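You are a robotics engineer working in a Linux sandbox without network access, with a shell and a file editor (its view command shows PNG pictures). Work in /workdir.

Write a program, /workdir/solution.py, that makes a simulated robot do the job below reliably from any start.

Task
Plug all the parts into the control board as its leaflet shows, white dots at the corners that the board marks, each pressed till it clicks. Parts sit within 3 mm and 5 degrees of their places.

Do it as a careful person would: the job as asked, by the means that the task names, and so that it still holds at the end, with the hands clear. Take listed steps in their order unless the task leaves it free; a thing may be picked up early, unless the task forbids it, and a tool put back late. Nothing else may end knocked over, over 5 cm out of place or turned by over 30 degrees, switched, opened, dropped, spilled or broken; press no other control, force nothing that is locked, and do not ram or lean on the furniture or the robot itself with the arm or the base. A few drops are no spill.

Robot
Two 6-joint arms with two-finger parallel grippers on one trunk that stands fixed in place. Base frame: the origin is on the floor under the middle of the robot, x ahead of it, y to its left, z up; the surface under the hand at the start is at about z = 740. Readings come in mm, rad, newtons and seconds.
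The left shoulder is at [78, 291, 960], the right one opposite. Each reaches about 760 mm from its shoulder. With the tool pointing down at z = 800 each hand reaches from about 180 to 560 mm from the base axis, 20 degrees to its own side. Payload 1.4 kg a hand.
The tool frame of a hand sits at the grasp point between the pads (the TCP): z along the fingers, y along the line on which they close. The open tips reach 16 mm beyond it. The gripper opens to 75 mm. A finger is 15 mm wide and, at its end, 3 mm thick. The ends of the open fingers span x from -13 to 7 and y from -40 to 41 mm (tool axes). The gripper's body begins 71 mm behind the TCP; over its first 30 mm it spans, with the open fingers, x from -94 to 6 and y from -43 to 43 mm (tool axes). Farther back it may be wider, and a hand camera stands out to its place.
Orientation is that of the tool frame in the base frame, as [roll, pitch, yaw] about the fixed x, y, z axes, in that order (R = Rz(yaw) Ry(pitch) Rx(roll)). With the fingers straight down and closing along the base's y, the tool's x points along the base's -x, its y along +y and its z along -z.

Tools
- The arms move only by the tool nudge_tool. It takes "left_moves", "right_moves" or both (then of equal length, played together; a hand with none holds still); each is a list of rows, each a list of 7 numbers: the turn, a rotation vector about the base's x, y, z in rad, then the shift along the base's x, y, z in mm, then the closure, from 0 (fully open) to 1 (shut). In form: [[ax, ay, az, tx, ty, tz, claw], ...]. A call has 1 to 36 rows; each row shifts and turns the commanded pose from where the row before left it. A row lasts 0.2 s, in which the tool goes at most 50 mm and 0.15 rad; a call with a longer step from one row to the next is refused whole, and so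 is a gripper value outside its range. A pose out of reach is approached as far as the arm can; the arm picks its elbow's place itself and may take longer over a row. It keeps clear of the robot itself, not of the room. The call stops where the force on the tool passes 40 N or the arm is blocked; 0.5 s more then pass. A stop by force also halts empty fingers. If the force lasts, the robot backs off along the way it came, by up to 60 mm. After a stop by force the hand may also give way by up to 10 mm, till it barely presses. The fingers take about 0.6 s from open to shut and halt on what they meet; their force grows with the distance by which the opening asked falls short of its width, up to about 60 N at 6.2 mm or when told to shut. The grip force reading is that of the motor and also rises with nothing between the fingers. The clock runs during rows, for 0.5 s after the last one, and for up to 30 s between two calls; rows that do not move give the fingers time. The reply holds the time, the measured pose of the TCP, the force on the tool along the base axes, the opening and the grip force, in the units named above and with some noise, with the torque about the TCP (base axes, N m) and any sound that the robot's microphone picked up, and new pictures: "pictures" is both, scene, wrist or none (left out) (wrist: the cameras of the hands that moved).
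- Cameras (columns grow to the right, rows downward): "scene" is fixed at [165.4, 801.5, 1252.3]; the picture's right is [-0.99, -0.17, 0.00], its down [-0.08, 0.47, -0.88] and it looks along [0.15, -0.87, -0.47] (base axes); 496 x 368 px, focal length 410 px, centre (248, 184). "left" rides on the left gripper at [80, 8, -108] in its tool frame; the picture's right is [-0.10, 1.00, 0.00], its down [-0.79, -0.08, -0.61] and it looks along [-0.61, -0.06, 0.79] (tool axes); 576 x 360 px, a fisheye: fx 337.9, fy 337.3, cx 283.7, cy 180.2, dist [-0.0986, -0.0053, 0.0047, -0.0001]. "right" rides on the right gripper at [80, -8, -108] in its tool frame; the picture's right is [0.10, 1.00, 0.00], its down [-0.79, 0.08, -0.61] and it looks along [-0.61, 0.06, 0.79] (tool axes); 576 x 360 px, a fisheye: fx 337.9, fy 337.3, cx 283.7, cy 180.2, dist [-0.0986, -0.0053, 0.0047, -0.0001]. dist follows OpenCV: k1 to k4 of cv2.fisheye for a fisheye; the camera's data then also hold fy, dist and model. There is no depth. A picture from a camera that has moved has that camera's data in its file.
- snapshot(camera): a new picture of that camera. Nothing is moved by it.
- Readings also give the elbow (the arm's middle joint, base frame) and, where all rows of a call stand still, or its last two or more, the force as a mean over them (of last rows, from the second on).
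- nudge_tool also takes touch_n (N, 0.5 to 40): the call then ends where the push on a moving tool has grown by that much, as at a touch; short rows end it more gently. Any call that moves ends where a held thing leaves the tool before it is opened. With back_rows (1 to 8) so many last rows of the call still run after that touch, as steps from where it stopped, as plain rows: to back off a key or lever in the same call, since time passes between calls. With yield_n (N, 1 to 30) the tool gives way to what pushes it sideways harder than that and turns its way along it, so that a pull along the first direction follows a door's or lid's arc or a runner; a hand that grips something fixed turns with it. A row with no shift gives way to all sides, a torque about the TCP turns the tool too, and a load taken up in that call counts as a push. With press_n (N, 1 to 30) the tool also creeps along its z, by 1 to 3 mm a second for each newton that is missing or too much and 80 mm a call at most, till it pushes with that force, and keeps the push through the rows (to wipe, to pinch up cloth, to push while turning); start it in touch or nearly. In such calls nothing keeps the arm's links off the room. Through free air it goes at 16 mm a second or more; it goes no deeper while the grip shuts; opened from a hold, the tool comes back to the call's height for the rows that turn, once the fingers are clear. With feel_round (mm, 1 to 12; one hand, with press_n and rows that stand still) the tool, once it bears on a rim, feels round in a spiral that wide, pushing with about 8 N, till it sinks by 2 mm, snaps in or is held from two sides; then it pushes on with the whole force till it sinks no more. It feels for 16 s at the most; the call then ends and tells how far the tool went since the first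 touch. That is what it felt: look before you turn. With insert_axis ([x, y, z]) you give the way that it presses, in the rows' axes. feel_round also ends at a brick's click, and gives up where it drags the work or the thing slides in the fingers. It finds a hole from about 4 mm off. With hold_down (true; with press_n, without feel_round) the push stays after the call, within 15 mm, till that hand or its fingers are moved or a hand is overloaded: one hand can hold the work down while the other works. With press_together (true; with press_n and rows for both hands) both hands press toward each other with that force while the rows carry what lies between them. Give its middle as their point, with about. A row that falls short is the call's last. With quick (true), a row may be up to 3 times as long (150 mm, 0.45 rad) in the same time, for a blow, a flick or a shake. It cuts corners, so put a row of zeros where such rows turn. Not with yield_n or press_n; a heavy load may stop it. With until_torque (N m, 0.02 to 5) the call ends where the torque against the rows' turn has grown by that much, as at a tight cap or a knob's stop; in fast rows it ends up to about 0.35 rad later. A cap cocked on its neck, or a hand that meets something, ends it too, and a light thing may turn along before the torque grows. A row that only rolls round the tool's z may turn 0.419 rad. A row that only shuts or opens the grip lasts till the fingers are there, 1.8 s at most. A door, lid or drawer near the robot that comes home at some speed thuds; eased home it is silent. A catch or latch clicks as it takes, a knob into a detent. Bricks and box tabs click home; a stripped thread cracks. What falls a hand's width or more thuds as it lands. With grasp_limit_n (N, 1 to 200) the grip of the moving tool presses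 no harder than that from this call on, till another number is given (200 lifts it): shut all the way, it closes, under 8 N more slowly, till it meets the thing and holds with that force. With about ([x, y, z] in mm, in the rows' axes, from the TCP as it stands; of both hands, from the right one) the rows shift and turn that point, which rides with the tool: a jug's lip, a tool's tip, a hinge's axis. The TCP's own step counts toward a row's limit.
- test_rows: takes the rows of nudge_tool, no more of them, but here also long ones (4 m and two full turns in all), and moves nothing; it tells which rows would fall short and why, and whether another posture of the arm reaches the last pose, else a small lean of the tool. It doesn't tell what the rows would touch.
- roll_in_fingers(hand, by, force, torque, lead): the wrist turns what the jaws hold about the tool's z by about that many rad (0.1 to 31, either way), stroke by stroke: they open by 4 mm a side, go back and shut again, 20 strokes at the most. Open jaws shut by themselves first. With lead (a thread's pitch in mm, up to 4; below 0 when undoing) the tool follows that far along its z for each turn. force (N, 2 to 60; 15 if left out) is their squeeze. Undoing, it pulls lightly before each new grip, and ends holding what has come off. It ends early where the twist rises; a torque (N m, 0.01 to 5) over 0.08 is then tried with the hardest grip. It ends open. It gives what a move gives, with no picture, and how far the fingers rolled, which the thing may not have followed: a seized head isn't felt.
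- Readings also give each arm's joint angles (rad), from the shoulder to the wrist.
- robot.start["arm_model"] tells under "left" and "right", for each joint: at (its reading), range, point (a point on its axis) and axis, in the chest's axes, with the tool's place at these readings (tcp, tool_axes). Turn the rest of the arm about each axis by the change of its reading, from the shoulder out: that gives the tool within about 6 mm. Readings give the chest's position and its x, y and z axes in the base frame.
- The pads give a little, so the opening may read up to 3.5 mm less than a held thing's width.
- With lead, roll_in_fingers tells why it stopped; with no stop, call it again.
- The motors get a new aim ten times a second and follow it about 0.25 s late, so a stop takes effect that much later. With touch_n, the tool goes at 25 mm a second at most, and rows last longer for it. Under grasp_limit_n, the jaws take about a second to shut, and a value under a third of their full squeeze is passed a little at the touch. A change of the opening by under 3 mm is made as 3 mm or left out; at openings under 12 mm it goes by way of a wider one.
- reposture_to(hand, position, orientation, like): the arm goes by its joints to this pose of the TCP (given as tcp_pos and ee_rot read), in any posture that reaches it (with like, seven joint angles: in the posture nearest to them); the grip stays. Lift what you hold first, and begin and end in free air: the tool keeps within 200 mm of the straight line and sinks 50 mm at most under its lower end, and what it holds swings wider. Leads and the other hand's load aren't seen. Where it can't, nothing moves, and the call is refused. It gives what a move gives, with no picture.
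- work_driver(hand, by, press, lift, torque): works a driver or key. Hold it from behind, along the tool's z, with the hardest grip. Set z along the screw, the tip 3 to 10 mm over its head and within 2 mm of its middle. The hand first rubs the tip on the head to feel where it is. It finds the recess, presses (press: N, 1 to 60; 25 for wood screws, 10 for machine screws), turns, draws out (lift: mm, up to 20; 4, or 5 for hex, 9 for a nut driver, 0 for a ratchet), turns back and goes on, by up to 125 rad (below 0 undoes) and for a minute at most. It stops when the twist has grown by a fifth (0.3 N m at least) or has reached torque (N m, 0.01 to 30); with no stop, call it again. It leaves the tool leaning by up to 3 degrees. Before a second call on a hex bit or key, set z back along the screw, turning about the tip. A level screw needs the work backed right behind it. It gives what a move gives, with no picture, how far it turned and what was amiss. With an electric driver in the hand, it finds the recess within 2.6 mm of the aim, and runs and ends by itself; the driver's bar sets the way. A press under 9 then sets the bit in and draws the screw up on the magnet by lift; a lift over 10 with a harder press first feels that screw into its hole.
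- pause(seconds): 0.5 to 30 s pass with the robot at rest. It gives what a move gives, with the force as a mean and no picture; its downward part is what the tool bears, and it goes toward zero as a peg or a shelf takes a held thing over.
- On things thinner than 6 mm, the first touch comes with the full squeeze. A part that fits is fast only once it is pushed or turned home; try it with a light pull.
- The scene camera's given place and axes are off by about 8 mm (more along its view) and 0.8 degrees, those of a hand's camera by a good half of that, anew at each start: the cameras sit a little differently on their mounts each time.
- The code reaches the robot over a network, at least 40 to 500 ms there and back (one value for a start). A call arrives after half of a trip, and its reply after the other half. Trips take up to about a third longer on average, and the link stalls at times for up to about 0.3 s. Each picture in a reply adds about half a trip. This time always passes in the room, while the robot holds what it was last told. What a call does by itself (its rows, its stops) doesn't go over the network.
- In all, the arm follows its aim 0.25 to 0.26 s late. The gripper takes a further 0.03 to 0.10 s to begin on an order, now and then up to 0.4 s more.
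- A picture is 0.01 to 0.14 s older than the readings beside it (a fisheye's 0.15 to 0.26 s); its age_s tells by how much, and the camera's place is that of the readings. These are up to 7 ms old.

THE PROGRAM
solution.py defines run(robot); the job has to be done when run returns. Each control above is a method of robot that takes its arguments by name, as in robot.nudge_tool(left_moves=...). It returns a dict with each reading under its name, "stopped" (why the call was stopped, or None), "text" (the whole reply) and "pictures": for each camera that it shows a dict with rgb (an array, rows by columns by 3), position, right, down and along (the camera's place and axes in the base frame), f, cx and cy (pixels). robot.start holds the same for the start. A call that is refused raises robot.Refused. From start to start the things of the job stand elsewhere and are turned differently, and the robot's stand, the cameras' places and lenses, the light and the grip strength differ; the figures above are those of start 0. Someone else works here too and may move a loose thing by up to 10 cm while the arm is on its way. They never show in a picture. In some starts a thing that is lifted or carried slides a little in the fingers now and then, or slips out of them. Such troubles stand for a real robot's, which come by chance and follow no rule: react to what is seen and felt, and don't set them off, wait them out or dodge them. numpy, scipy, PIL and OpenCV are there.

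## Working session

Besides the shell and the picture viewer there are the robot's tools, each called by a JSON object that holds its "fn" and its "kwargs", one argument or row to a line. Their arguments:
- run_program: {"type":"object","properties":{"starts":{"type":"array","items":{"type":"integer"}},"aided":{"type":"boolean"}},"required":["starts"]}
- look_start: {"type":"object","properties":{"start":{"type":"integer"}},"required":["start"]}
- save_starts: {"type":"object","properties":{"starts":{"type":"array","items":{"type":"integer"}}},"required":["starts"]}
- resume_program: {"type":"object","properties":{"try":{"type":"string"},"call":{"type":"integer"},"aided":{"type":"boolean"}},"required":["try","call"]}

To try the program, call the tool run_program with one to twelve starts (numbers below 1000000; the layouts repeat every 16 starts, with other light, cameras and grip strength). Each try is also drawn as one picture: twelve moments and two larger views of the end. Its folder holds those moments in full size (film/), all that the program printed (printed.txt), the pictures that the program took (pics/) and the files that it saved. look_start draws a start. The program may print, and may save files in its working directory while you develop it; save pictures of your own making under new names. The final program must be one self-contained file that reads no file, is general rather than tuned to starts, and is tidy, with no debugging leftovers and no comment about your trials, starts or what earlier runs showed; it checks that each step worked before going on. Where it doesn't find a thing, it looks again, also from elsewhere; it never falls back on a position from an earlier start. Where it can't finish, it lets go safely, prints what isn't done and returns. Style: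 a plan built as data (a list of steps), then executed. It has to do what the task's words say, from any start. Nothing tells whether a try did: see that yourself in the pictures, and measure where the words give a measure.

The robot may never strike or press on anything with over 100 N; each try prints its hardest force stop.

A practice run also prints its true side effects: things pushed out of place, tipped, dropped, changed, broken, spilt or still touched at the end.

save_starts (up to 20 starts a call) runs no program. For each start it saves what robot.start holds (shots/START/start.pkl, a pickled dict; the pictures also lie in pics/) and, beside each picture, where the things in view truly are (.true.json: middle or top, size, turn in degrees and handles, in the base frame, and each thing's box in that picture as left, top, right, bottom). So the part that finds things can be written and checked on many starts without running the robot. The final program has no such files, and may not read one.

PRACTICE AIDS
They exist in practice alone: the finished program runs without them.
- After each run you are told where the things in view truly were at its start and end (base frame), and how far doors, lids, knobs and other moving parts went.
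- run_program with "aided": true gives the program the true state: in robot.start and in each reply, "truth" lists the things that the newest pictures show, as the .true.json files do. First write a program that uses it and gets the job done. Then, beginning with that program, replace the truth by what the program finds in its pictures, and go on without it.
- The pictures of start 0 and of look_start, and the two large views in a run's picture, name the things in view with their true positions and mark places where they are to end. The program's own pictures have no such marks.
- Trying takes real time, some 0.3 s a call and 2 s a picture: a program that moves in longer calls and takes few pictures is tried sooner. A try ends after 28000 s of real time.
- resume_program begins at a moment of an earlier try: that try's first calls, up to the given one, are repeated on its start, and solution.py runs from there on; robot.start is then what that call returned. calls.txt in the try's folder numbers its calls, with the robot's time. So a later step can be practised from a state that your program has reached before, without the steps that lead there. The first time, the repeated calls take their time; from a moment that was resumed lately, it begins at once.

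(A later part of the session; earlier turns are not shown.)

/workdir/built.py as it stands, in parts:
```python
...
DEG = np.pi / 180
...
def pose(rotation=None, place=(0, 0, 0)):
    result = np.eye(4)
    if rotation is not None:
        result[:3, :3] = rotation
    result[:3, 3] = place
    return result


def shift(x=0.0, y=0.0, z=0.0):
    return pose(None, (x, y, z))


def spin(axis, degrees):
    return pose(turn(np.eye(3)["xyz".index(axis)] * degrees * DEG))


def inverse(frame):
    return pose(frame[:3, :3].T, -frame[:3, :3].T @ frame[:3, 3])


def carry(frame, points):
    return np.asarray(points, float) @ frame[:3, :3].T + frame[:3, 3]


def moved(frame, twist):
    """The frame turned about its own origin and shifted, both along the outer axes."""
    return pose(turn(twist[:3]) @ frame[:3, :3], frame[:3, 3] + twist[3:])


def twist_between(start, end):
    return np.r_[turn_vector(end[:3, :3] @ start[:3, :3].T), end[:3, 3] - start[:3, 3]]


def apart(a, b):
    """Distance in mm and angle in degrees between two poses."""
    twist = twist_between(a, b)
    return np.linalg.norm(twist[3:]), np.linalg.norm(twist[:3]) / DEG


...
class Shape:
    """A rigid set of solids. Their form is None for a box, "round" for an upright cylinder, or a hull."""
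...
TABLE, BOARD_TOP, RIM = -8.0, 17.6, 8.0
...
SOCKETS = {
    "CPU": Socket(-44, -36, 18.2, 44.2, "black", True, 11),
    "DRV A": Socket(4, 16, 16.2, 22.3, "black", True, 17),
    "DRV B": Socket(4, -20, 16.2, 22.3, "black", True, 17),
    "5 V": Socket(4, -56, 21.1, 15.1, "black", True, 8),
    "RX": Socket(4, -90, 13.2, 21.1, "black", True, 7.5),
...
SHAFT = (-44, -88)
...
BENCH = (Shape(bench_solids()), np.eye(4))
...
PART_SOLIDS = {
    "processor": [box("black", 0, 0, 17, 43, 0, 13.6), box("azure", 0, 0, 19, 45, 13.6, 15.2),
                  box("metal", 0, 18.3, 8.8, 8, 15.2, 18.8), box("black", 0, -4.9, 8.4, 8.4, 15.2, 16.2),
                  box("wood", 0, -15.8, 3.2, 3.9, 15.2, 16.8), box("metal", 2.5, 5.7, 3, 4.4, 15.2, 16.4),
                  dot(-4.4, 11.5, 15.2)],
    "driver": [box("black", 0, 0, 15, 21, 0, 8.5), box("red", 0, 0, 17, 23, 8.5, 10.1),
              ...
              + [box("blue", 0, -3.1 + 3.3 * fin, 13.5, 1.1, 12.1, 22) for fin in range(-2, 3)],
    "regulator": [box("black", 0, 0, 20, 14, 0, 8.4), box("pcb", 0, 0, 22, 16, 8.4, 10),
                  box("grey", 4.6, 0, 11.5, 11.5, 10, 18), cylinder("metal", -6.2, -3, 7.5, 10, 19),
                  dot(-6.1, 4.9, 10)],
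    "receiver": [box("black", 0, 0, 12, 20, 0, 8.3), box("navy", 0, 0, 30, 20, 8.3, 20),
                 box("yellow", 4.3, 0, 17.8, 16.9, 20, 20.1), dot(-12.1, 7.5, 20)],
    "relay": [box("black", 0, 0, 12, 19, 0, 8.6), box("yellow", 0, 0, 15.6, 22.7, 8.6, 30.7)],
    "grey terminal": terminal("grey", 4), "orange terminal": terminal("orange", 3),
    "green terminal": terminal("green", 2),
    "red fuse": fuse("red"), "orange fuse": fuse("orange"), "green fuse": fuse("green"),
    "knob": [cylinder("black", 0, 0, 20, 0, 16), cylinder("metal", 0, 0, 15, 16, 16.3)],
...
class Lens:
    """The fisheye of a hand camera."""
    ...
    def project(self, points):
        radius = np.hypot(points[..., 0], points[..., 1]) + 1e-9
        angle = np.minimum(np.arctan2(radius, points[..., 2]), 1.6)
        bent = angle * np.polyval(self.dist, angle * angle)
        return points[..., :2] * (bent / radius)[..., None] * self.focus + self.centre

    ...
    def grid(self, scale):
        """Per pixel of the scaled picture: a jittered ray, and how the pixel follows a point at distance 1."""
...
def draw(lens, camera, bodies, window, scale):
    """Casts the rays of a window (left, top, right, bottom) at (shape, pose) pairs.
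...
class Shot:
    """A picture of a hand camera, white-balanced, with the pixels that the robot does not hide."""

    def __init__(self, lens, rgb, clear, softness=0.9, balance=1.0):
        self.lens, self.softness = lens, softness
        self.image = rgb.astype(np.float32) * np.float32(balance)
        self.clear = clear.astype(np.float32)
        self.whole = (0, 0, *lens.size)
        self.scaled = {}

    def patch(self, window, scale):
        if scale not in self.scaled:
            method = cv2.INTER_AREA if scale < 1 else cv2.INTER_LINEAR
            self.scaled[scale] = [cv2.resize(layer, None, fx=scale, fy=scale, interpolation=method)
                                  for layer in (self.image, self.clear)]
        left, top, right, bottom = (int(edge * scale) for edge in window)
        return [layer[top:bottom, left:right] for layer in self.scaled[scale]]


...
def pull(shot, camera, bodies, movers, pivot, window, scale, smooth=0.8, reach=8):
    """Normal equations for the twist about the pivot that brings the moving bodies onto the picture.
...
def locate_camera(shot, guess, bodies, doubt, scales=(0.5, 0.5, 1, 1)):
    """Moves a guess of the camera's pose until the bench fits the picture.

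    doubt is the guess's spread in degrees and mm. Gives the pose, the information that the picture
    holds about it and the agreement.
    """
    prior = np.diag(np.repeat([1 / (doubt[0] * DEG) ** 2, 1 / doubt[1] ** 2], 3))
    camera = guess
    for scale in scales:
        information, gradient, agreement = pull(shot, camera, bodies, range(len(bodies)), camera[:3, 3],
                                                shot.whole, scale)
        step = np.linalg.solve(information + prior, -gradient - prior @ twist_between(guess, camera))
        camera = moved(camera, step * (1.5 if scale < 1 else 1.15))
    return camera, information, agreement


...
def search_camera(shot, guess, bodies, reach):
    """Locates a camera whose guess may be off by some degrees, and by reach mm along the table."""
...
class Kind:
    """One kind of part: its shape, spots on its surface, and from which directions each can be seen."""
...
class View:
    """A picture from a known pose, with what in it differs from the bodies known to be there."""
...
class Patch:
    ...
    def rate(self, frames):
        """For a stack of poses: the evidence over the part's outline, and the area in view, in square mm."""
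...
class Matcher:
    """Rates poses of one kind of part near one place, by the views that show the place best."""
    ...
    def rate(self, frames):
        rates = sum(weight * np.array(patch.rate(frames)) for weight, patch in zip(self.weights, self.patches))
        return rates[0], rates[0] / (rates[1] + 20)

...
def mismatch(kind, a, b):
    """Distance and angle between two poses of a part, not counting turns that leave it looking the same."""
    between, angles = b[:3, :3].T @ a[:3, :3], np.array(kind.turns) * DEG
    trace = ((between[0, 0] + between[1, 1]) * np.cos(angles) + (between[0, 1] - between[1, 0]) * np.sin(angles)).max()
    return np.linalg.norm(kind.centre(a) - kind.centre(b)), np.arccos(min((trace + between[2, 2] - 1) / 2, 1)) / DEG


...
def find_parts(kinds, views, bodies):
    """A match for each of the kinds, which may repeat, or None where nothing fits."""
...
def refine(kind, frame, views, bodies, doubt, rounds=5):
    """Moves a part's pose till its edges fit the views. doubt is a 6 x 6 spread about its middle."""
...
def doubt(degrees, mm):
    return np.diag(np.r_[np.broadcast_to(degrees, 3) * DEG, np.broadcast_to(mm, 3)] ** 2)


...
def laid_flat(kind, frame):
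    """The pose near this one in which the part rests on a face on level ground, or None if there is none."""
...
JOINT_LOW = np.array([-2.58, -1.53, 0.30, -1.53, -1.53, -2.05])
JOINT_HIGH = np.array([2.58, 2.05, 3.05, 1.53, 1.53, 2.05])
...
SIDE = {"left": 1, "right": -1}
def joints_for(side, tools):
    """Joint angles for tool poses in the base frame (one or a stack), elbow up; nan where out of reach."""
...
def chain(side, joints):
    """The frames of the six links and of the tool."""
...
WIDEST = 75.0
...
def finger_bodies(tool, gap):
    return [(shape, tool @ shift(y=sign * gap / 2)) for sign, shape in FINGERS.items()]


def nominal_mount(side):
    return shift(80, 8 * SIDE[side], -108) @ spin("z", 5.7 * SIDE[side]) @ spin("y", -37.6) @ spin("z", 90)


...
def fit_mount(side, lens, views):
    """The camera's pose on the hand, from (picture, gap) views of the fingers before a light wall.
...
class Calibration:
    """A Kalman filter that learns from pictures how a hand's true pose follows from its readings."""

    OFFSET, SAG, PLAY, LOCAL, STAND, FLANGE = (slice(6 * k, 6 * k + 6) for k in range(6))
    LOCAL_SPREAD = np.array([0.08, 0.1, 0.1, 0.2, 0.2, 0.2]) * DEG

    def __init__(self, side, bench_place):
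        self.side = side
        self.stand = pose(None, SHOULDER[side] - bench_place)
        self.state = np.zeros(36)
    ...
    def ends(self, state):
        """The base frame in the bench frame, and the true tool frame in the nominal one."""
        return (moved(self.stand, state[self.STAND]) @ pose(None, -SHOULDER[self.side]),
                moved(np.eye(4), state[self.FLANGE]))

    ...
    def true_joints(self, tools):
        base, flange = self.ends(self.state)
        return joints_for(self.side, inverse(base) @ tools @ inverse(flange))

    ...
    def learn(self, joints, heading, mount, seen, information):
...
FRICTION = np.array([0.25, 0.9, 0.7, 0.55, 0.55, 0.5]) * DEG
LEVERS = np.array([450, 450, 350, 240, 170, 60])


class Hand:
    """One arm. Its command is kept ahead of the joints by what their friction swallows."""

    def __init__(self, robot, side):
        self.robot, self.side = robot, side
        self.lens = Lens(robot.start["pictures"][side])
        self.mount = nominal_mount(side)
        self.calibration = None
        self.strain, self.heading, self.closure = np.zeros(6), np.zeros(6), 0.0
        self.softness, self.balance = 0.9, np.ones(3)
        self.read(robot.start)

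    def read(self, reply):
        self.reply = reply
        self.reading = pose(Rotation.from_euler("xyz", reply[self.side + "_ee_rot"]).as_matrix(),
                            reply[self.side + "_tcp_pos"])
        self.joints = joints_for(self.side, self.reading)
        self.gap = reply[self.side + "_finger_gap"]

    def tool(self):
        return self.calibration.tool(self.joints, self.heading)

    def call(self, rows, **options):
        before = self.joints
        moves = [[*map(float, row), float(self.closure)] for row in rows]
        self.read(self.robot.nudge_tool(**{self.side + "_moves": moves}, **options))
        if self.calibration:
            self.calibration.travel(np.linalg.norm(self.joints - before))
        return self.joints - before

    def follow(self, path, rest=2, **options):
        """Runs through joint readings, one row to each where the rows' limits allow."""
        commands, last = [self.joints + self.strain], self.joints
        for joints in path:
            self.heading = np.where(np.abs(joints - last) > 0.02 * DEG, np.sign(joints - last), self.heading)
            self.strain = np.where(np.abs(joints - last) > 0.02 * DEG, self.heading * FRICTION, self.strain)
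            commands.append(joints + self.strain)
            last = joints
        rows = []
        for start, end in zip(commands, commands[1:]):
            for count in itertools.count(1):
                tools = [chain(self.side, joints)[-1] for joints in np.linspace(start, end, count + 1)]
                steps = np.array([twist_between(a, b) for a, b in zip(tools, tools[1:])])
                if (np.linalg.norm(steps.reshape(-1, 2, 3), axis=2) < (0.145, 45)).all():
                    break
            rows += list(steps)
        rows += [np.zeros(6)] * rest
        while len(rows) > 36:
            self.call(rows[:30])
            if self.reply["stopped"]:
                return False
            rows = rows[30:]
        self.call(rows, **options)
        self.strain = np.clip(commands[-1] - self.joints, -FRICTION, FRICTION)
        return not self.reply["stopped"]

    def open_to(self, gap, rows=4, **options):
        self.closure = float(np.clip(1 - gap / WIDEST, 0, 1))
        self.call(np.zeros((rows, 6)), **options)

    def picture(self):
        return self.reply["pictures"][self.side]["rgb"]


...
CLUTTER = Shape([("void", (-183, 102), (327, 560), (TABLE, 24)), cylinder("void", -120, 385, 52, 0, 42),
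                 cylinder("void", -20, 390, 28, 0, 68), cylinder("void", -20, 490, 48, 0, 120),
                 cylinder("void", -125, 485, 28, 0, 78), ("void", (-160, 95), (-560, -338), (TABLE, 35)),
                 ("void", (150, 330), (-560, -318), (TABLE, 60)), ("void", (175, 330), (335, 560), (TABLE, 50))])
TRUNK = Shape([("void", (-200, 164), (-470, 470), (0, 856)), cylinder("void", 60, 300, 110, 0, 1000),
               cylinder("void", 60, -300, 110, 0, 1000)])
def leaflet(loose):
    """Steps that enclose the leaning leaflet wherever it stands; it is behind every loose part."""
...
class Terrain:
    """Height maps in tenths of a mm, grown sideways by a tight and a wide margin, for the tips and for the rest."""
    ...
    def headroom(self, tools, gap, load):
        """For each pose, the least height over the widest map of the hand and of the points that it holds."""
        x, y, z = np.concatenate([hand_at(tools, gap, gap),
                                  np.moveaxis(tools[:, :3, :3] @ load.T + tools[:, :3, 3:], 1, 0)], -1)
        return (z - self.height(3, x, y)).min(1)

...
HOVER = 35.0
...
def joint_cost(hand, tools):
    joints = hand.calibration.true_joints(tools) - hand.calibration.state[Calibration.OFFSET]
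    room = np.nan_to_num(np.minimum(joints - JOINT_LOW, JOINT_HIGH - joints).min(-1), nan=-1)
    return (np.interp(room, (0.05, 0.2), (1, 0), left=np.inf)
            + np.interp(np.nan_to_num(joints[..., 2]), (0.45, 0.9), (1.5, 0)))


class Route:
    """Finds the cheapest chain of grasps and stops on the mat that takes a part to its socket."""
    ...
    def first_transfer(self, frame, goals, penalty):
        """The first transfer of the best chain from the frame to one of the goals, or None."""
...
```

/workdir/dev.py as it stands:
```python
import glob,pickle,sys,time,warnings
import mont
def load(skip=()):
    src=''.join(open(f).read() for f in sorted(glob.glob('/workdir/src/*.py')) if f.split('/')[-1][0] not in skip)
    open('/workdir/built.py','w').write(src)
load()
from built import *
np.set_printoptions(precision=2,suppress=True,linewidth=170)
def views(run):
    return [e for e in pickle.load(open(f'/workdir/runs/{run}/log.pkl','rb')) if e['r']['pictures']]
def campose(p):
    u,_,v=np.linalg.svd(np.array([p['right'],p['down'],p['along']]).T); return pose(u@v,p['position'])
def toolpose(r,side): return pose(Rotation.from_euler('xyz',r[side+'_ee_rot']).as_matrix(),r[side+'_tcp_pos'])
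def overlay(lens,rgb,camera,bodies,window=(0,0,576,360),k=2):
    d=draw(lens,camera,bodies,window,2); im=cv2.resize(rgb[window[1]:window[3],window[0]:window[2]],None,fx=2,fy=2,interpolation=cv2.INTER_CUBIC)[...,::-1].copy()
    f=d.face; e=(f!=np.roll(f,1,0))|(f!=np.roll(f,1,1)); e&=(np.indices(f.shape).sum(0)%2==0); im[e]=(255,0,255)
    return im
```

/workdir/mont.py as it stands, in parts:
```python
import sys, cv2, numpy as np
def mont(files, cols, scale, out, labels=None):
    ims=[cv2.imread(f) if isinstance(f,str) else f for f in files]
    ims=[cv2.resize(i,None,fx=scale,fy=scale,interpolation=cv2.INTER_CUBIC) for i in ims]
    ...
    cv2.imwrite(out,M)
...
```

```bash
cd /workdir
python3 - <<'E'
import re
p='src/e_compare.py'; s=open(p).read()
s=s.replace('''    """A picture of a hand camera, white-balanced, with the pixels that the robot does not hide."""

    def __init__(self, lens, rgb, clear, softness=0.9, balance=1.0):
        self.lens, self.softness = lens, softness
        self.image = rgb.astype(np.float32) * np.float32(balance)
''','''    """A picture of a hand camera, with the pixels that the robot does not hide."""

    softness = 0.9

    def __init__(self, lens, rgb, clear):
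        self.lens, self.image = lens, rgb.astype(np.float32)
''')
s=s.replace('''        information, gradient, agreement = pull(shot, camera, bodies, range(len(bodies)), camera[:3, 3],
                                                shot.whole, scale)
''','''        information, gradient, agreement = pull(shot, camera, bodies, [0], camera[:3, 3], shot.whole, scale)
''')
s=s.replace("Moves a guess of the camera's pose until the bench fits the picture.","Moves a guess of the camera's pose until the first of the bodies, the bench, fits the picture.")
open(p,'w').write(s)

p='src/g_hand.py'; s=open(p).read()
i=s.index('class Hand:')
s=s[:i]+'''class Hand:
    """One arm. Its command is kept ahead of the joints by what their friction swallows."""

    def __init__(self, robot, side):
        self.robot, self.side = robot, side
        self.lens = Lens(robot.start["pictures"][side])
        self.mount = nominal_mount(side)
        self.calibration = Calibration(side, USUAL_BENCH)
        self.strain, self.heading, self.closure = np.zeros(6), np.zeros(6), 0.0
        self.load, self.parked = None, False
        self.read(robot.start)

    def read(self, reply):
        self.reply = reply
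        self.joints = joints_for(self.side, pose(Rotation.from_euler("xyz", reply[self.side + "_ee_rot"]).as_matrix(),
                                                 reply[self.side + "_tcp_pos"]))
        self.gap = reply[self.side + "_finger_gap"]

    def tool(self):
        return self.calibration.tool(self.joints, self.heading)

    def call(self, rows, **options):
        before = self.joints
        moves = [[*map(float, row), float(self.closure)] for row in rows]
        self.read(self.robot.nudge_tool(**{self.side + "_moves": moves}, **options))
        self.calibration.travel(np.linalg.norm(self.joints - before))
        return self.joints - before

    def follow(self, path, rest=2, **options):
        """Runs through joint readings, one row to each where the rows' limits allow. False if it was stopped."""
        commands, last, first = [self.joints + self.strain], self.joints, self.joints
        for joints in path:
            moving = np.abs(joints - last) > 0.02 * DEG
            self.heading = np.where(moving, np.sign(joints - last), self.heading)
            self.strain = np.where(moving, self.heading * FRICTION, self.strain)
            commands.append(joints + self.strain)
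            last = joints
        rows = []
        for start, end in zip(commands, commands[1:]):
            for count in itertools.count(1):
                tools = [chain(self.side, joints)[-1] for joints in np.linspace(start, end, count + 1)]
                steps = np.array([twist_between(a, b) for a, b in zip(tools, tools[1:])])
                if (np.linalg.norm(steps.reshape(-1, 2, 3), axis=2) < (0.145, 45)).all():
                    break
            rows += list(steps)
        rows += [np.zeros(6)] * rest
        while len(rows) > 36:
            self.call(rows[:30])
            if self.reply["stopped"]:
                return False
            rows = rows[30:]
        self.call(rows, **options)
        sliding = np.abs(self.joints - first) > 0.08 * DEG
        self.strain = np.where(sliding, self.strain, np.clip(commands[-1] - self.joints, -FRICTION, FRICTION))
        return not self.reply["stopped"]

    def readings(self, tool):
        return self.calibration.readings(tool, self.heading)

    def glide(self, tool, step=8, **options):
        """Moves in a straight line, by about so many mm a row."""
        start = self.tool()
        twist = twist_between(start, tool)
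        shares = np.linspace(0, 1, int(np.linalg.norm(twist * np.repeat([100, 1], 3)) / step) + 2)[1:]
        path = [joints for joints in (self.readings(moved(start, twist * share)) for share in shares)
                if not np.isnan(joints).any()]
        return self.follow(path, **options)

    def settle(self, tool, point, tolerance, tries=3):
        """Trims the joints that matter till a point of the tool frame is so near to where that pose has it."""
        for _ in range(tries):
            error = np.nan_to_num(self.readings(tool) - self.joints)
            off, tilt = apart(self.tool() @ shift(*point), tool @ shift(*point))
            trace("settle", off, tilt, error / DEG)  # dev
            if off < tolerance and tilt < 1.2 * tolerance:
                break
            self.follow([self.joints + error * (np.abs(error) * LEVERS > tolerance / 2)], rest=1)

    def open_to(self, gap, rows=4, **options):
        self.closure = float(np.clip(1 - gap / WIDEST, 0, 1))
        self.call(np.zeros((rows, 6)), **options)

    def picture(self):
        return self.reply["pictures"][self.side]["rgb"]

    def shots(self):
        """The newest picture without the fingers, and without the load as well."""
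        load = [(self.load.kind.shape, self.load.grip)] if self.load else []
        drawing = draw(self.lens, self.mount, finger_bodies(np.eye(4), self.gap) + load, (0, 0, *self.lens.size), 1)
        body = drawing.body[drawing.face]
        inside = self.lens.grid(1)[0][..., 2] > 0.5
        fingers, held = np.uint8((body == 0) | (body == 1)), np.uint8(body == 2)
        clear = inside & (cv2.dilate(fingers, np.ones((4, 4))) == 0)
        return [Shot(self.lens, self.picture(), mask) for mask in (clear, clear & (cv2.dilate(held, np.ones((13, 13))) == 0))]
'''
s=s.replace('LEVERS = np.array([450, 450, 350, 240, 170, 60])','LEVERS = np.array([450, 450, 350, 240, 170, 60])\nUSUAL_BENCH = np.array([480, 0, 748.0])')
open(p,'w').write(s)
E
cat > src/i_work.py <<'E'


# ---------------------------------------------------------------- getting about and looking

def attitude(yaw, pitch):
    """Fingers down, leaned outward by the pitch and turned by the yaw."""
    return spin("z", yaw) @ spin("y", 180 - pitch)


ATTITUDES = np.array([(yaw, pitch) for yaw in range(-130, 131, 10) for pitch in range(-30, 51, 5)])
ATTITUDE_POSES = np.array([attitude(*angles) for angles in ATTITUDES])
SURVEY = [(0, 40, -40), (130, 90, 0), (110, 290, 0), (-10, 230, -70), (-130, 310, -60), (-140, 100, -90)]


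class Part:
    """A part, its pose on the bench (None while it is lost) and, while it is held, its pose in the hand."""

    def __init__(self, kind):
        self.kind, self.frame, self.grip, self.seated = kind, None, None, False
        self.penalty = 0.0

    def centre(self):
        return self.kind.centre(self.frame)


class Workshop:
    """What is known about the bench, and the ways to get about it and to learn more."""

    def __init__(self, robot, names):
        self.hands = [Hand(robot, side) for side in SIDE]
        kinds = {name: Kind(name) for name in PART_SOLIDS}
        self.parts = [Part(kinds[name]) for name in names]
        self.place, self.terrain = USUAL_BENCH, None

    def lying(self, without=None):
        return [part for part in self.parts if part.frame is not None and part.grip is None and part is not without]

    def bodies(self, without=None):
        return [BENCH] + [(part.kind.shape, part.frame) for part in self.lying(without)]

    def map_terrain(self, without=None):
        loose = [part.centre() for part in self.lying()]
        self.terrain = Terrain(self.bodies(without) + [(CLUTTER, np.eye(4)), (leaflet(loose), np.eye(4)),
                                                       (TRUNK, shift(*-self.place))])

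    def travel(self, hand, joints, clearance=22, **options):
        """Goes straight up, over whatever is in the way and straight down to the joint readings."""
        for other in self.hands:
            if other is not hand and not other.parked:
                self.park(other)
        hand.parked = False
        count = int(np.abs(joints - hand.joints).max() / 0.1) + 2
        tools = np.array([hand.calibration.tool(step, hand.heading) for step in np.linspace(hand.joints, joints, count)])
        load = carry(hand.load.grip, hand.load.kind.corners) if hand.load else np.zeros((1, 3))
        lacks = np.maximum(clearance - self.terrain.headroom(tools, hand.gap, load), 0)
        lifts = (lacks - 14 * np.maximum(np.abs(np.subtract.outer(range(count), range(count))) - 1, 0)).max(1)
        path = [self.within_reach(hand, shift(z=lift) @ tool) for lift, tool in zip(lifts, tools)]
        down = [hand.readings(shift(z=lift) @ tools[-1]) for lift in np.arange(lifts[-1] - 20, 0, -20)]
        trace("travel", hand.side, count, lifts.max())  # dev
        return hand.follow([step for step in path + down if not np.isnan(step).any()] + [joints], rest=3, **options)

    @staticmethod
    def within_reach(hand, tool):
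        """Joint readings for the pose, drawn in toward the shoulder if it is too far out."""
        shoulder = hand.calibration.stand[:3, 3]
        for share in np.arange(0, 0.3, 0.01):
            joints = hand.readings(shift(*share * (shoulder - tool[:3, 3])[:2]) @ tool)
            if joints[2] > JOINT_LOW[2] + 0.1:
                break
        return np.clip(joints, JOINT_LOW + 0.03, JOINT_HIGH - 0.03)

    def park(self, hand, **options):
        sign = SIDE[hand.side]
        joints = joints_for(hand.side, shift(300, 400 * sign, 1030) @ attitude(25 * sign, 70))
        if self.terrain:
            self.travel(hand, joints, **options)
        else:
            hand.follow(np.linspace(hand.joints, joints, 4)[1:], rest=3, **options)
        hand.parked = True

    def viewpoints(self, hand, place, distances, clearance):
        """Tool poses that show the place clear of the fingers, and what each costs."""
        cameras = np.tile(ATTITUDE_POSES @ hand.mount, (len(distances), 1, 1))
        rays = cameras[:, :3, :3] @ (0, -np.sin(0.27), np.cos(0.27))
        lengths = np.repeat(distances, len(ATTITUDES))
        cameras[:, :3, 3] = place - rays * lengths[:, None]
        tools = cameras @ inverse(hand.mount)
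        costs = joint_cost(hand, tools) + (lengths - lengths.min()) / 40 + 4 * (1 + rays[:, 2])
        usable = np.flatnonzero(costs < np.inf)
        usable = usable[self.terrain.headroom(tools[usable], WIDEST, np.zeros((1, 3))) > clearance]
        return tools[usable], costs[usable], np.tile(ATTITUDES[:, 0], len(distances))[usable]

    def look(self, hand, search=0):
        """Finds the camera's pose from its newest picture and learns from it. Gives the shot, or None."""
        shot, scenery = hand.shots()
        guess, bodies = hand.tool() @ hand.mount, self.bodies()
        if search:
            fit = search_camera(scenery, guess, bodies, search)
        else:
            fit = locate_camera(scenery, guess, bodies, (1, 3), (0.25, 0.5, 0.5, 1, 1))
            if fit[2] < 0.55:
                fit = max(fit, locate_camera(scenery, guess, bodies, (2, 8), (0.25,) * 4 + (0.5, 0.5, 0.5, 1, 1)),
                          key=lambda fit: fit[2])
        trace("look", hand.side, fit[2], apart(guess @ inverse(hand.mount), fit[0] @ inverse(hand.mount)))  # dev
        if fit[2] < 0.45:
            return None
        hand.calibration.learn(hand.joints, hand.heading, hand.mount, *fit[:2])
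        keep("look", hand, self)  # dev
        return shot

    def view(self, hand, without=None):
        shot = self.look(hand)
        return shot and View(shot, hand.tool() @ hand.mount, self.bodies(without))

    def prepare(self):
        """Parks both hands and finds where their cameras sit, from pictures of the fingers."""
        for hand in sorted(self.hands, key=lambda hand: -abs(chain(hand.side, hand.joints)[-1][1, 3])):
            self.park(hand, pictures="wrist")
            pictures = [(hand.picture(), hand.gap)]
            hand.open_to(38, 8, pictures="wrist")
            hand.mount, misfit = fit_mount(hand.side, hand.lens, pictures + [(hand.picture(), hand.gap)])
            trace("mount", hand.side, misfit)  # dev
            hand.closure = 0.0

    def find_bench(self, hand):
        sign = SIDE[hand.side]
        hand.calibration = Calibration(hand.side, self.place)
        joints = joints_for(hand.side, shift(400, 120 * sign, 990) @ attitude(-20 * sign, 8))
        hand.follow(np.linspace(hand.joints, joints, 4)[1:], rest=3, pictures="wrist")
        hand.parked = False
        shot = self.look(hand, 160)
        self.place = inverse(hand.calibration.ends(hand.calibration.state)[0])[:3, 3]
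        self.map_terrain()
        return View(shot, hand.tool() @ hand.mount, self.bodies())

    def survey(self):
        views = []
        for hand in self.hands:
            views.append(self.find_bench(hand))
            for k, (x, y, yaw) in enumerate(SURVEY):
                sign = SIDE[hand.side]
                tools, costs, yaws = self.viewpoints(hand, (x, y * sign, 0), (290, 330), 50)
                if len(tools):
                    tool = tools[np.argmin(costs + np.abs(yaws - yaw * sign) / 60)]
                    self.travel(hand, hand.readings(tool), 50, pictures="wrist")
                    shot = self.look(hand, 0 if k else 40) or self.look(hand, 40)
                    views += [View(shot, hand.tool() @ hand.mount, self.bodies())] if shot else []
            self.place = inverse(hand.calibration.ends(hand.calibration.state)[0])[:3, 3]
            self.park(hand)
        for part, match in zip(self.parts, find_parts([part.kind for part in self.parts], views, self.bodies())):
            part.frame = match and match.frame
        self.map_terrain()

    def inspect(self, hand, part):
        """Looks closely at a loose part. Gives the view if the part is there."""
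        kind = part.kind
        self.map_terrain()
        hand.closure = 0.0
        tools, costs, _ = self.viewpoints(hand, part.centre(), (170, 200, 240, 290), 22)
        costs += 0.5 * np.abs(hand.calibration.true_joints(tools) - hand.joints).max(1)
        self.travel(hand, hand.readings(tools[costs.argmin()]), pictures="wrist")
        view = self.view(hand, part)
        if not view:
            return None
        frame = refine(kind, part.frame, [view], self.bodies(part), doubt(4, (2, 2, 0.7)))
        flat = laid_flat(kind, frame)
        if flat is not None:
            frame = refine(kind, flat, [view], self.bodies(part), doubt((0.05, 0.05, 3), (1, 1, 0.05)), 3)
        quality = Matcher(kind, [view], kind.centre(frame)).rate(frame[None])[1][0]
        trace("inspect", kind.name, quality, mismatch(kind, frame, part.frame), flat is not None)  # dev
        part.frame = frame
        keep("inspect", hand, self)  # dev
        return view

    def pick(self, part, transfer):
        hand, grasp, kind = transfer.hand, transfer.grasp, part.kind
        hand.closure = 1 - grasp.opening / WIDEST
        self.map_terrain()
        self.travel(hand, hand.readings(shift(z=HOVER) @ part.frame @ grasp.tool), pictures="wrist")
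        view = self.view(hand, part)
        frame = refine(kind, part.frame, [view], self.bodies(part), doubt((0.1, 0.1, 1.5), (0.5, 0.5, 0.1)), 3)
        quality = Matcher(kind, [view], kind.centre(frame)).rate(frame[None])[1][0]
        trace("hover", quality, twist_between(part.frame, frame) / np.repeat([DEG, 1], 3))  # dev
        part.frame = frame
        keep("hover", hand, self)  # dev
        tool = part.frame @ grasp.tool
        hand.glide(shift(z=20) @ tool, rest=1)
        hand.settle(shift(z=20) @ tool, (0, 0, 10), 1.2, 2)
        hand.glide(shift(z=5) @ tool, 6, rest=1)
        trace("above", twist_between(tool, hand.tool()) / np.repeat([DEG, 1], 3))  # dev
        hand.glide(tool, 3, rest=1)
        trace("down", twist_between(tool, hand.tool()) / np.repeat([DEG, 1], 3))  # dev
        hand.open_to(0, 3, pictures="wrist")
        offset = twist_between(inverse(grasp.tool) @ shift(*kind.middle), inverse(hand.tool()) @ part.frame @ shift(*kind.middle))
        trace("closed", hand.gap, grasp.width, offset / np.repeat([DEG, 1], 3))  # dev
        part.grip = moved(inverse(grasp.tool) @ shift(*kind.middle), offset * (0, 1, 0, 1, 0, 1)) @ shift(*-kind.middle)
        hand.load = part
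        self.check_grip(hand)
        hand.glide(shift(z=HOVER) @ hand.tool(), rest=3, pictures="wrist")
        self.check_grip(hand)
        return True

    def check_grip(self, hand):
        part = hand.load
        shot = self.look(hand) or hand.shots()[0]
        tool = hand.tool()
        view = View(shot, tool @ hand.mount, self.bodies())
        axes = np.kron(np.eye(2), tool[:3, :3])
        frame = refine(part.kind, tool @ part.grip, [view], self.bodies(), axes @ doubt((0.7, 3, 0.7), (0.8, 0.4, 0.8)) @ axes.T)
        grip = inverse(tool) @ frame
        quality = Matcher(part.kind, [view], part.kind.centre(frame)).rate(frame[None])[1][0]
        trace("grip", quality, twist_between(part.grip @ shift(*part.kind.middle), grip @ shift(*part.kind.middle)) / np.repeat([DEG, 1], 3))  # dev
        part.grip = grip
        keep("grip", hand, self)  # dev
E
cat > src/z_dev.py <<'E'
def trace(*a): pass  # dev
def keep(*a): pass  # dev
E
cat > harness.py <<'E'
"""dev harness: logs calls, traces, checkpoints"""
import sys; sys.path.insert(0,'/workdir')
import os,pickle,time,copyreg,io
import built
from built import *
cv2.setNumThreads(1)
def fmt(x):
    if isinstance(x,(float,np.floating)): return f'{x:.2f}'
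    if isinstance(x,(np.ndarray,tuple,list)): return '['+' '.join(fmt(v) for v in x)+']'
    return str(x)
class Log:
    def __init__(s,robot,n=0): s.robot=robot; s.start=robot.start; s.Refused=robot.Refused; s.n=n; s.t=0; s.last=robot.start; s.f=open('trace.txt','w'); s.c=open('replies.txt','w'); s.k=0
    def __getattr__(s,name):
        def f(**k):
            r=getattr(s.robot,name)(**k); s.n+=1; s.t=r.get('time_s',s.t); s.last=r
            s.c.write(f"#{s.n} {name} { {a:(len(b) if 'moves' in a else b) for a,b in k.items()} }\n{r['text']}\n"); s.c.flush()
            if r.get('stopped'): trace('STOPPED',r['stopped'])
            return r
        return f
R=None
def trace(*a): R.f.write(f'{R.n} {R.t:.0f}s c{time.process_time():.0f} '+' '.join(map(fmt,a))+'\n'); R.f.flush()
def keep(tag,hand,W):
    if tag=='look' and not KEEP_LOOK: return
    p=hand.reply['pictures'].get(hand.side)
    if not p: return
    d=dict(tag=tag,n=R.n,side=hand.side,p=dict(p,rgb=cv2.imencode('.png',p['rgb'])[1]),tool=hand.tool(),mount=hand.mount,gap=hand.gap,place=W.place,truth=hand.reply.get('truth'),joints=hand.joints,
        parts=[(q.kind.name,q.frame,q.grip,q.seated) for q in W.parts])
    os.makedirs('keep',exist_ok=True); pickle.dump(d,open(f'keep/{R.n:04d}_{tag}.pkl','wb'))
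KEEP_LOOK=False
built.trace=trace; built.keep=keep
class P(pickle.Pickler):
    def persistent_id(s,o):
        if isinstance(o,Log): return 'robot'
        if isinstance(o,Kind): return 'k'+o.name
        if isinstance(o,Terrain): return 'terrain'
        if isinstance(o,np.ndarray) and o.size>40000: return 'big'
KINDS={}
class U(pickle.Unpickler):
    def persistent_load(s,i):
        if i=='robot': return R
        if i[0]=='k':
            if i not in KINDS: KINDS[i]=Kind(i[1:])
            return KINDS[i]
def checkpoint(W,extra=None):
    os.makedirs('ck',exist_ok=True); P(open(f'ck/{R.n}.pkl','wb')).dump((W,extra)); trace('CHECKPOINT')
built.checkpoint=checkpoint
def begin(robot,n=0):
    global R; R=Log(robot,n); return R
def restore(robot,run,n):
    begin(robot,n); W,extra=U(open(f'/workdir/runs/{run}/ck/{n}.pkl','rb')).load()
    for h in W.hands: h.lens.grids={}
    W.map_terrain(); return W,extra
ORDER=[('processor','CPU'),('driver','DRV A'),('driver','DRV B'),('regulator','5 V'),('receiver','RX'),('relay','K1'),('relay','K2'),('grey terminal','SENSORS'),('orange terminal','POWER'),('green terminal','MOTOR A'),('green terminal','MOTOR B'),('red fuse','50 A'),('orange fuse','40 A'),('green fuse','30 A'),('knob',None)]
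def goal(s): return shift(SOCKETS[s].x,SOCKETS[s].y,BOARD_TOP) if s else shift(*SHAFT,BOARD_TOP+9)
TW=np.repeat([DEG,1],3)
E
cat > solution.py <<'E'
import sys; sys.path.insert(0,'/workdir')
from harness import *
def run(robot):
    W=Workshop(begin(robot),[k for k,_ in ORDER]); W.prepare(); W.survey(); checkpoint(W)
    part=W.parts[0]; G=goal('CPU')
    def plan():
        W.map_terrain(part); return Route(part.kind,W.hands,W.terrain).first_transfer(part.frame,[G],0)
    tr=plan(); W.inspect(tr.hand,part); tr=plan(); trace(tr.final,tr.cost,tr.grasp.tool[:3])
    W.pick(part,tr); h=tr.hand; W.map_terrain()
    T=lambda z:shift(z=z)@G@inverse(part.grip)
    W.travel(h,h.readings(T(RIM+12)),pictures='wrist'); W.check_grip(h); checkpoint(W)
    h.glide(T(RIM+5),4,rest=1); h.settle(T(RIM+5),part.grip[:3,3],.6); 
    trace('at',twist_between(G,h.tool()@part.grip)/TW)
    h.glide(T(RIM+1),2,rest=1); trace('at',twist_between(G,h.tool()@part.grip)/TW); checkpoint(W)
    h.call(np.zeros((4,6)),press_n=20,feel_round=3,insert_axis=[0,0,-1],pictures='both'); trace('at',twist_between(G,h.tool()@part.grip)/TW); trace(list(h.reply))
    W.check_grip(h); trace('at',twist_between(G,h.tool()@part.grip)/TW)
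    h.open_to(tr.grasp.width+7); h.load=None; part.frame=G; part.grip=None
    h.glide(shift(z=40)@h.tool(),rest=3,pictures='wrist')
E
python3 dev.py
```

```text
(no output)
```

{"fn": "run_program", "kwargs": {
  "starts": [1],
  "aided": true
}}

```text
start 1: the program ran to its end; ended at 164 s after 36 calls; force stops 0; side effects: none; picture: runs/010_start1/film.png
truly, at the start (base frame, mm): processor module middle [325.0, 148.0, 758.0], turned -148.0 degrees; regulator module middle [412.0, 246.0, 757.0], turned 29.0 degrees; receiver module middle [649.0, 344.0, 750.0], turned 173.0 degrees; motor driver middle [513.0, 365.0, 756.0], turned 13.0 degrees; motor driver middle [344.0, 63.0, 756.0], turned -57.0 degrees; plug-in relay middle [402.0, 305.0, 756.0], turned -70.0 degrees; plug-in relay middle [590.0, 103.0, 756.0], turned 101.0 degrees; green blade fuse middle [304.0, -174.0, 752.0], turned -46.0 degrees; orange blade fuse middle [294.0, 77.0, 752.0], turned -26.0 degrees; red blade fuse middle [356.0, -42.0, 752.0], turned 51.0 degrees; two-way terminal block middle [609.0, -214.0, 755.0], turned -38.0 degrees; two-way terminal block middle [344.0, -127.0, 755.0], turned 78.0 degrees; three-way terminal block middle [551.0, -196.0, 755.0], turned -52.0 degrees; four-way terminal block middle [571.0, 24.0, 755.0], turned -69.0 degrees; speed knob middle [538.0, 303.0, 756.0], turned -39.0 degrees; control board middle [465.0, 80.0, 768.0], turned -90.0 degrees
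truly, at the end (base frame, mm): processor module middle [421.0, 44.0, 776.0], turned -90.0 degrees; regulator module middle [412.0, 246.0, 757.0], turned 29.0 degrees; receiver module middle [649.0, 344.0, 750.0], turned 173.0 degrees; motor driver middle [513.0, 365.0, 756.0], turned 13.0 degrees; motor driver middle [344.0, 63.0, 756.0], turned -57.0 degrees; plug-in relay middle [402.0, 305.0, 756.0], turned -70.0 degrees; plug-in relay middle [590.0, 103.0, 756.0], turned 100.0 degrees; green blade fuse middle [304.0, -174.0, 752.0], turned -46.0 degrees; orange blade fuse middle [294.0, 77.0, 752.0], turned -26.0 degrees; red blade fuse middle [356.0, -42.0, 752.0], turned 51.0 degrees; two-way terminal block middle [609.0, -214.0, 755.0], turned -39.0 degrees; two-way terminal block middle [344.0, -127.0, 755.0], turned 78.0 degrees; three-way terminal block middle [551.0, -196.0, 755.0], turned -52.0 degrees; four-way terminal block middle [571.0, 24.0, 755.0], turned -69.0 degrees; speed knob middle [538.0, 303.0, 756.0], turned -39.0 degrees; control board middle [465.0, 80.0, 768.0], turned -90.0 degrees
```

```bash
cd /workdir/runs/010_start1; cat trace.txt; grep -A22 '^#34' replies.txt | cut -c1-300; ls keep ck
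```

```text
2 7s c2 mount left 0.19
4 14s c2 mount right 0.26
5 18s c4 look left 0.78 [84.21 2.60]
5 18s c5 travel left 6 0.00
6 23s c6 look left 0.83 [1.31 0.38]
6 23s c7 travel left 7 0.00
7 28s c7 look left 0.76 [0.30 0.09]
7 28s c7 travel left 6 0.00
8 31s c7 look left 0.78 [4.42 0.41]
8 31s c8 travel left 12 0.00
9 36s c8 look left 0.84 [1.60 0.57]
9 36s c8 travel left 6 0.00
10 39s c9 look left 0.76 [3.68 0.60]
10 39s c9 travel left 8 0.00
11 43s c9 look left 0.82 [2.28 1.05]
11 43s c9 travel left 16 0.00
13 54s c11 look right 0.76 [6.36 0.59]
13 54s c11 travel right 5 0.00
14 59s c13 look right 0.77 [1.59 0.30]
14 59s c13 travel right 7 0.00
15 64s c14 look right 0.74 [0.79 0.18]
15 64s c14 travel right 6 0.00
16 68s c14 look right 0.72 [1.56 0.62]
16 68s c14 travel right 12 0.00
17 72s c15 look right 0.79 [2.08 0.51]
17 72s c15 travel right 6 0.00
18 75s c15 look right 0.68 [4.14 1.06]
18 75s c15 travel right 6 0.00
19 78s c16 look right 0.79 [1.44 0.40]
19 78s c16 travel right 17 0.00
20 86s c37 CHECKPOINT
20 86s c38 travel left 16 0.00
21 113s c39 look left 0.86 [1.20 0.30]
21 113s c39 inspect processor 0.20 [0.76 2.97] True
21 113s c39 True 2.07 [[-1.00 0.00 -0.00 0.00] [0.00 1.00 0.00 0.00] [0.00 0.00 -1.00 26.90]]
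21 113s c39 travel left 21 2.69
22 120s c39 look left 0.88 [0.65 0.22]
22 120s c40 hover 0.56 [-0.02 -0.00 0.27 -0.13 -0.19 0.04]
23 122s c40 settle 0.60 0.20 [-0.04 -0.03 0.14 -0.29 0.03 -0.14]
24 124s c40 above [0.14 0.07 -0.07 -0.03 0.41 5.14]
25 125s c40 down [-0.05 -0.23 0.14 0.35 -0.01 -0.13]
26 126s c40 closed 44.10 45.00 [0.28 0.16 -0.03 0.21 -0.52 -0.12]
26 126s c40 look left 0.89 [0.87 0.14]
26 126s c40 grip 0.51 [0.26 -2.15 -0.01 0.27 -0.11 -1.99]
27 129s c41 look left 0.88 [1.29 0.16]
27 129s c41 grip 0.49 [0.14 -0.98 -0.05 0.20 -0.03 -0.49]
27 129s c41 travel left 12 9.97
28 134s c41 look left 0.84 [1.27 0.17]
28 134s c42 grip 0.28 [0.09 0.67 0.02 0.49 0.00 -0.39]
28 134s c42 CHECKPOINT
29 136s c42 settle 1.81 0.20 [-0.03 0.09 -0.52 0.26 0.11 -0.03]
30 137s c42 settle 1.52 0.16 [-0.06 -0.20 0.58 -0.29 0.03 0.08]
31 138s c42 settle 0.87 0.29 [-0.19 -0.08 0.05 -0.04 0.18 0.02]
32 140s c42 at [-0.00 -0.07 -0.01 0.29 0.00 12.69]
33 141s c42 at [0.06 0.01 0.10 -0.48 1.05 9.10]
33 141s c42 CHECKPOINT
34 159s c42 at [-0.68 -0.37 0.15 0.61 1.89 2.36]
34 159s c42 [stopped text time_s left_tcp_pos left_ee_rot left_wrist_force left_mean force left_ft_torque left_finger_gap left_grip_force left_joint angles left_elbow right_tcp_pos right_ee_rot right_wrist_force right_mean force right_ft_torque right_finger_gap right_grip_force right_joint angles right_elbow left joints allow a turn about the tool's z of the left tool went since the first touch chest position chest axes truth pictures]
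34 159s c42 look left 0.84 [2.26 0.12]
34 159s c42 grip 0.35 [0.06 1.46 0.09 0.35 0.02 -0.48]
34 159s c42 at [-0.80 1.09 -0.04 -1.08 0.14 3.41]
#34 nudge_tool {'left_moves': 4, 'press_n': 20, 'feel_round': 3, 'insert_axis': [0, 0, -1], 'pictures': 'both'}
time_s: 159.4
left_tcp_pos: [422.5, 48.6, 794.4]
left_ee_rot: [-3.122, -0.078, -3.14]
left_wrist_force: [0.6, -0.7, 8.7]
left_mean force: [0.27, -0.16, 8.51]
left_ft_torque: [0.05, -0.13, -0.02]
left_finger_gap: 44.1
left_grip_force: 53.4
left_joint angles: [0.534, 1.037, 0.0, 1.03, 1.133, 1.515, 0.534]
left_elbow: [272.8, 174.1, 1094.0]
right_tcp_pos: [298.4, -402.6, 1027.2]
right_ee_rot: [3.112, 1.218, 2.662]
right_wrist_force: [0.6, 1.4, -0.1]
right_mean force: [-0.02, 0.16, 0.44]
right_ft_torque: [0.02, 0.05, 0.0]
right_finger_gap: 75.0
right_grip_force: 0.1
right_joint angles: [-0.363, -0.979, 0.0, 2.615, 0.288, 1.651, 0.04]
right_elbow: [-126.1, -229.2, 1106.8]
left joints allow a turn about the tool's z of: [2.618, -1.571]
the left tool went since the first touch: [-0.4, 0.2, -0.1]
chest position: [-0.1, 0.1, 959.9]
ck:
20.pkl
28.pkl
33.pkl

keep:
0021_inspect.pkl
0022_hover.pkl
0026_grip.pkl
0027_grip.pkl
0028_grip.pkl
0034_grip.pkl
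```

```bash
cd /workdir; cat > show.py <<'E'
"""show.py run n1 n2 ... [-w half] [-k part] : crops of kept pictures, plain and with overlay"""
from dev import *
import argparse
ap=argparse.ArgumentParser(); ap.add_argument('run'); ap.add_argument('n',nargs='+'); ap.add_argument('-w',type=int,default=70); ap.add_argument('-k',type=int,default=None); ap.add_argument('-c',type=int,default=0); ap.add_argument('-s',type=float,default=1); ap.add_argument('-p',action='store_true'); ap.add_argument('-o',action='store_true')
SH={k:Shape(v) for k,v in PART_SOLIDS.items()}
def loadkeep(run,n):
    f=sorted(glob.glob(f'/workdir/runs/{run}/keep/{int(n.split("_")[0]):04d}_{n.split("_")[1] if "_" in n else "*"}.pkl'))[-1]; d=pickle.load(open(f,'rb')); d['p']['rgb']=cv2.imdecode(d['p']['rgb'],1); d['lens']=Lens(d['p']); d['cam']=d['tool']@d['mount']; return d
def bodies_of(d): return [BENCH]+[(SH[k],d['tool']@g if g is not None else f) for k,f,g,_ in d['parts'] if f is not None]
if __name__=='__main__':
    a=ap.parse_args(); A=[];B=[]
    for n in a.n:
        d=loadkeep(a.run,n); bod=bodies_of(d); rgb=d['p']['rgb']
        if a.w:
            held=[d['tool']@g@shift(z=10) for k,f,g,_ in d['parts'] if g is not None]
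            c=held[0][:3,3] if held else (d['parts'][a.k][1]@shift(z=10))[:3,3] if a.k is not None else d['tool'][:3,3]
            u=np.clip(d['lens'].project(carry(inverse(d['cam']),c)).astype(int),a.w,[576-a.w,360-a.w]); w=(u[0]-a.w,u[1]-a.w,u[0]+a.w,u[1]+a.w)
        else: w=(0,0,576,360)
        o=overlay(d['lens'],rgb,d['cam'],bod+finger_bodies(d['tool'],d['gap']),w)[::-1,::-1]
        A.append(cv2.resize(rgb[w[1]:w[3],w[0]:w[2],::-1],None,fx=2,fy=2,interpolation=cv2.INTER_CUBIC)[::-1,::-1]); B.append(o)
    ims=A if a.p else B if a.o else A+B
    mont.mont([np.ascontiguousarray(i) for i in ims],a.c or len(a.n),a.s,'v/a.png',a.n*2)
E
python3 show.py 010_start1 21 22 26 27 34 -k 0 -w 75
```

```text
(no output)
```

View /workdir/v/a.png

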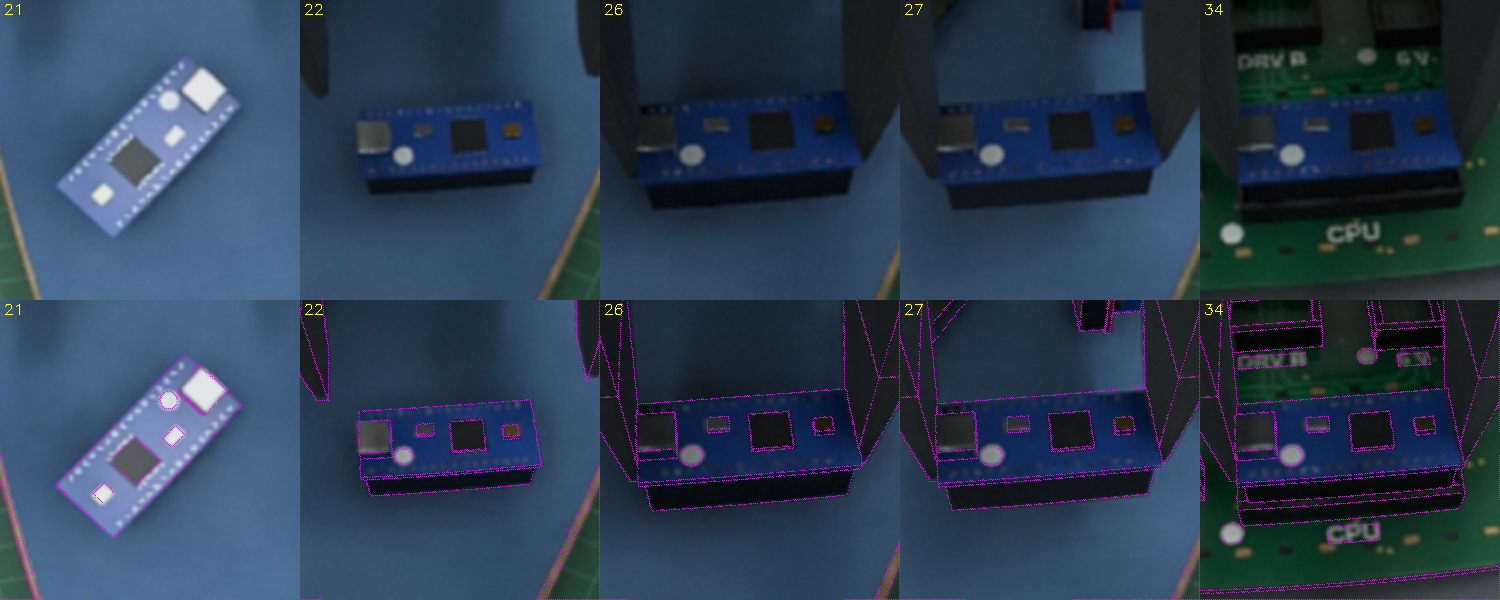

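```bash
cd /workdir; cat > solution.py <<'E'
import sys; sys.path.insert(0,'/workdir')
from harness import *
def run(robot):
    W,_=restore(robot,'010_start1',33); part=W.parts[0]; h=W.hands[0]; G=goal('CPU')
    def at(t): trace(t,twist_between(G,h.tool()@part.grip)/TW,h.reply['left_mean force'] if 'left_mean force' in h.reply else '',h.reply['stopped'],[k for k in h.reply if 'left_' not in k and 'right_' not in k and 'chest' not in k][3:],[x['centre'] for x in h.reply.get('truth',[]) if 'proc' in x['name']])
    for n in (4,8,12,16,20,25,30):
        h.call(np.zeros((5,6)),press_n=n,pictures='wrist'); at(f'press{n}')
    h.call([[0,0,0,0,0,2]]*6+[[0]*6]*3,pictures='wrist'); at('pull')
    h.call([[0,0,0,0,0,2]]*4+[[0]*6]*3,pictures='wrist'); at('pull')
    h.call([[0,0,0,0,0,2]]*4+[[0]*6]*3,pictures='wrist'); at('pull')
E
```

```text
(no output)
```

{"fn": "resume_program", "kwargs": {
  "try": "010_start1",
  "call": 33,
  "aided": true
}}

```text
start 1: the program ran to its end; ended at 161 s after 10 calls; force stops 0; side effects: drive processor is still touched; picture: runs/011_start1/film.png
truly, at the start (base frame, mm): processor module middle [325.0, 148.0, 758.0], turned -148.0 degrees; regulator module middle [412.0, 246.0, 757.0], turned 29.0 degrees; receiver module middle [649.0, 344.0, 750.0], turned 173.0 degrees; motor driver middle [513.0, 365.0, 756.0], turned 13.0 degrees; motor driver middle [344.0, 63.0, 756.0], turned -57.0 degrees; plug-in relay middle [402.0, 305.0, 756.0], turned -70.0 degrees; plug-in relay middle [590.0, 103.0, 756.0], turned 101.0 degrees; green blade fuse middle [304.0, -174.0, 752.0], turned -46.0 degrees; orange blade fuse middle [294.0, 77.0, 752.0], turned -26.0 degrees; red blade fuse middle [356.0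, -42.0, 752.0], turned 51.0 degrees; two-way terminal block middle [609.0, -214.0, 755.0], turned -38.0 degrees; two-way terminal block middle [344.0, -127.0, 755.0], turned 78.0 degrees; three-way terminal block middle [551.0, -196.0, 755.0], turned -52.0 degrees; four-way terminal block middle [571.0, 24.0, 755.0], turned -69.0 degrees; speed knob middle [538.0, 303.0, 756.0], turned -39.0 degrees; control board middle [465.0, 80.0, 768.0], turned -90.0 degrees
truly, at the end (base frame, mm): processor module middle [421.0, 44.0, 775.0], turned -90.0 degrees; regulator module middle [412.0, 246.0, 757.0], turned 29.0 degrees; receiver module middle [649.0, 344.0, 750.0], turned 173.0 degrees; motor driver middle [513.0, 365.0, 756.0], turned 13.0 degrees; motor driver middle [344.0, 63.0, 756.0], turned -57.0 degrees; plug-in relay middle [402.0, 305.0, 756.0], turned -70.0 degrees; plug-in relay middle [590.0, 103.0, 756.0], turned 100.0 degrees; green blade fuse middle [304.0, -174.0, 752.0], turned -46.0 degrees; orange blade fuse middle [294.0, 77.0, 752.0], turned -26.0 degrees; red blade fuse middle [356.0, -42.0, 752.0], turned 51.0 degrees; two-way terminal block middle [609.0, -214.0, 755.0], turned -39.0 degrees; two-way terminal block middle [344.0, -128.0, 755.0], turned 78.0 degrees; three-way terminal block middle [551.0, -196.0, 755.0], turned -52.0 degrees; four-way terminal block middle [571.0, 24.0, 755.0], turned -69.0 degrees; speed knob middle [538.0, 303.0, 756.0], turned -39.0 degrees; control board middle [465.0, 80.0, 768.0], turned -90.0 degrees
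```

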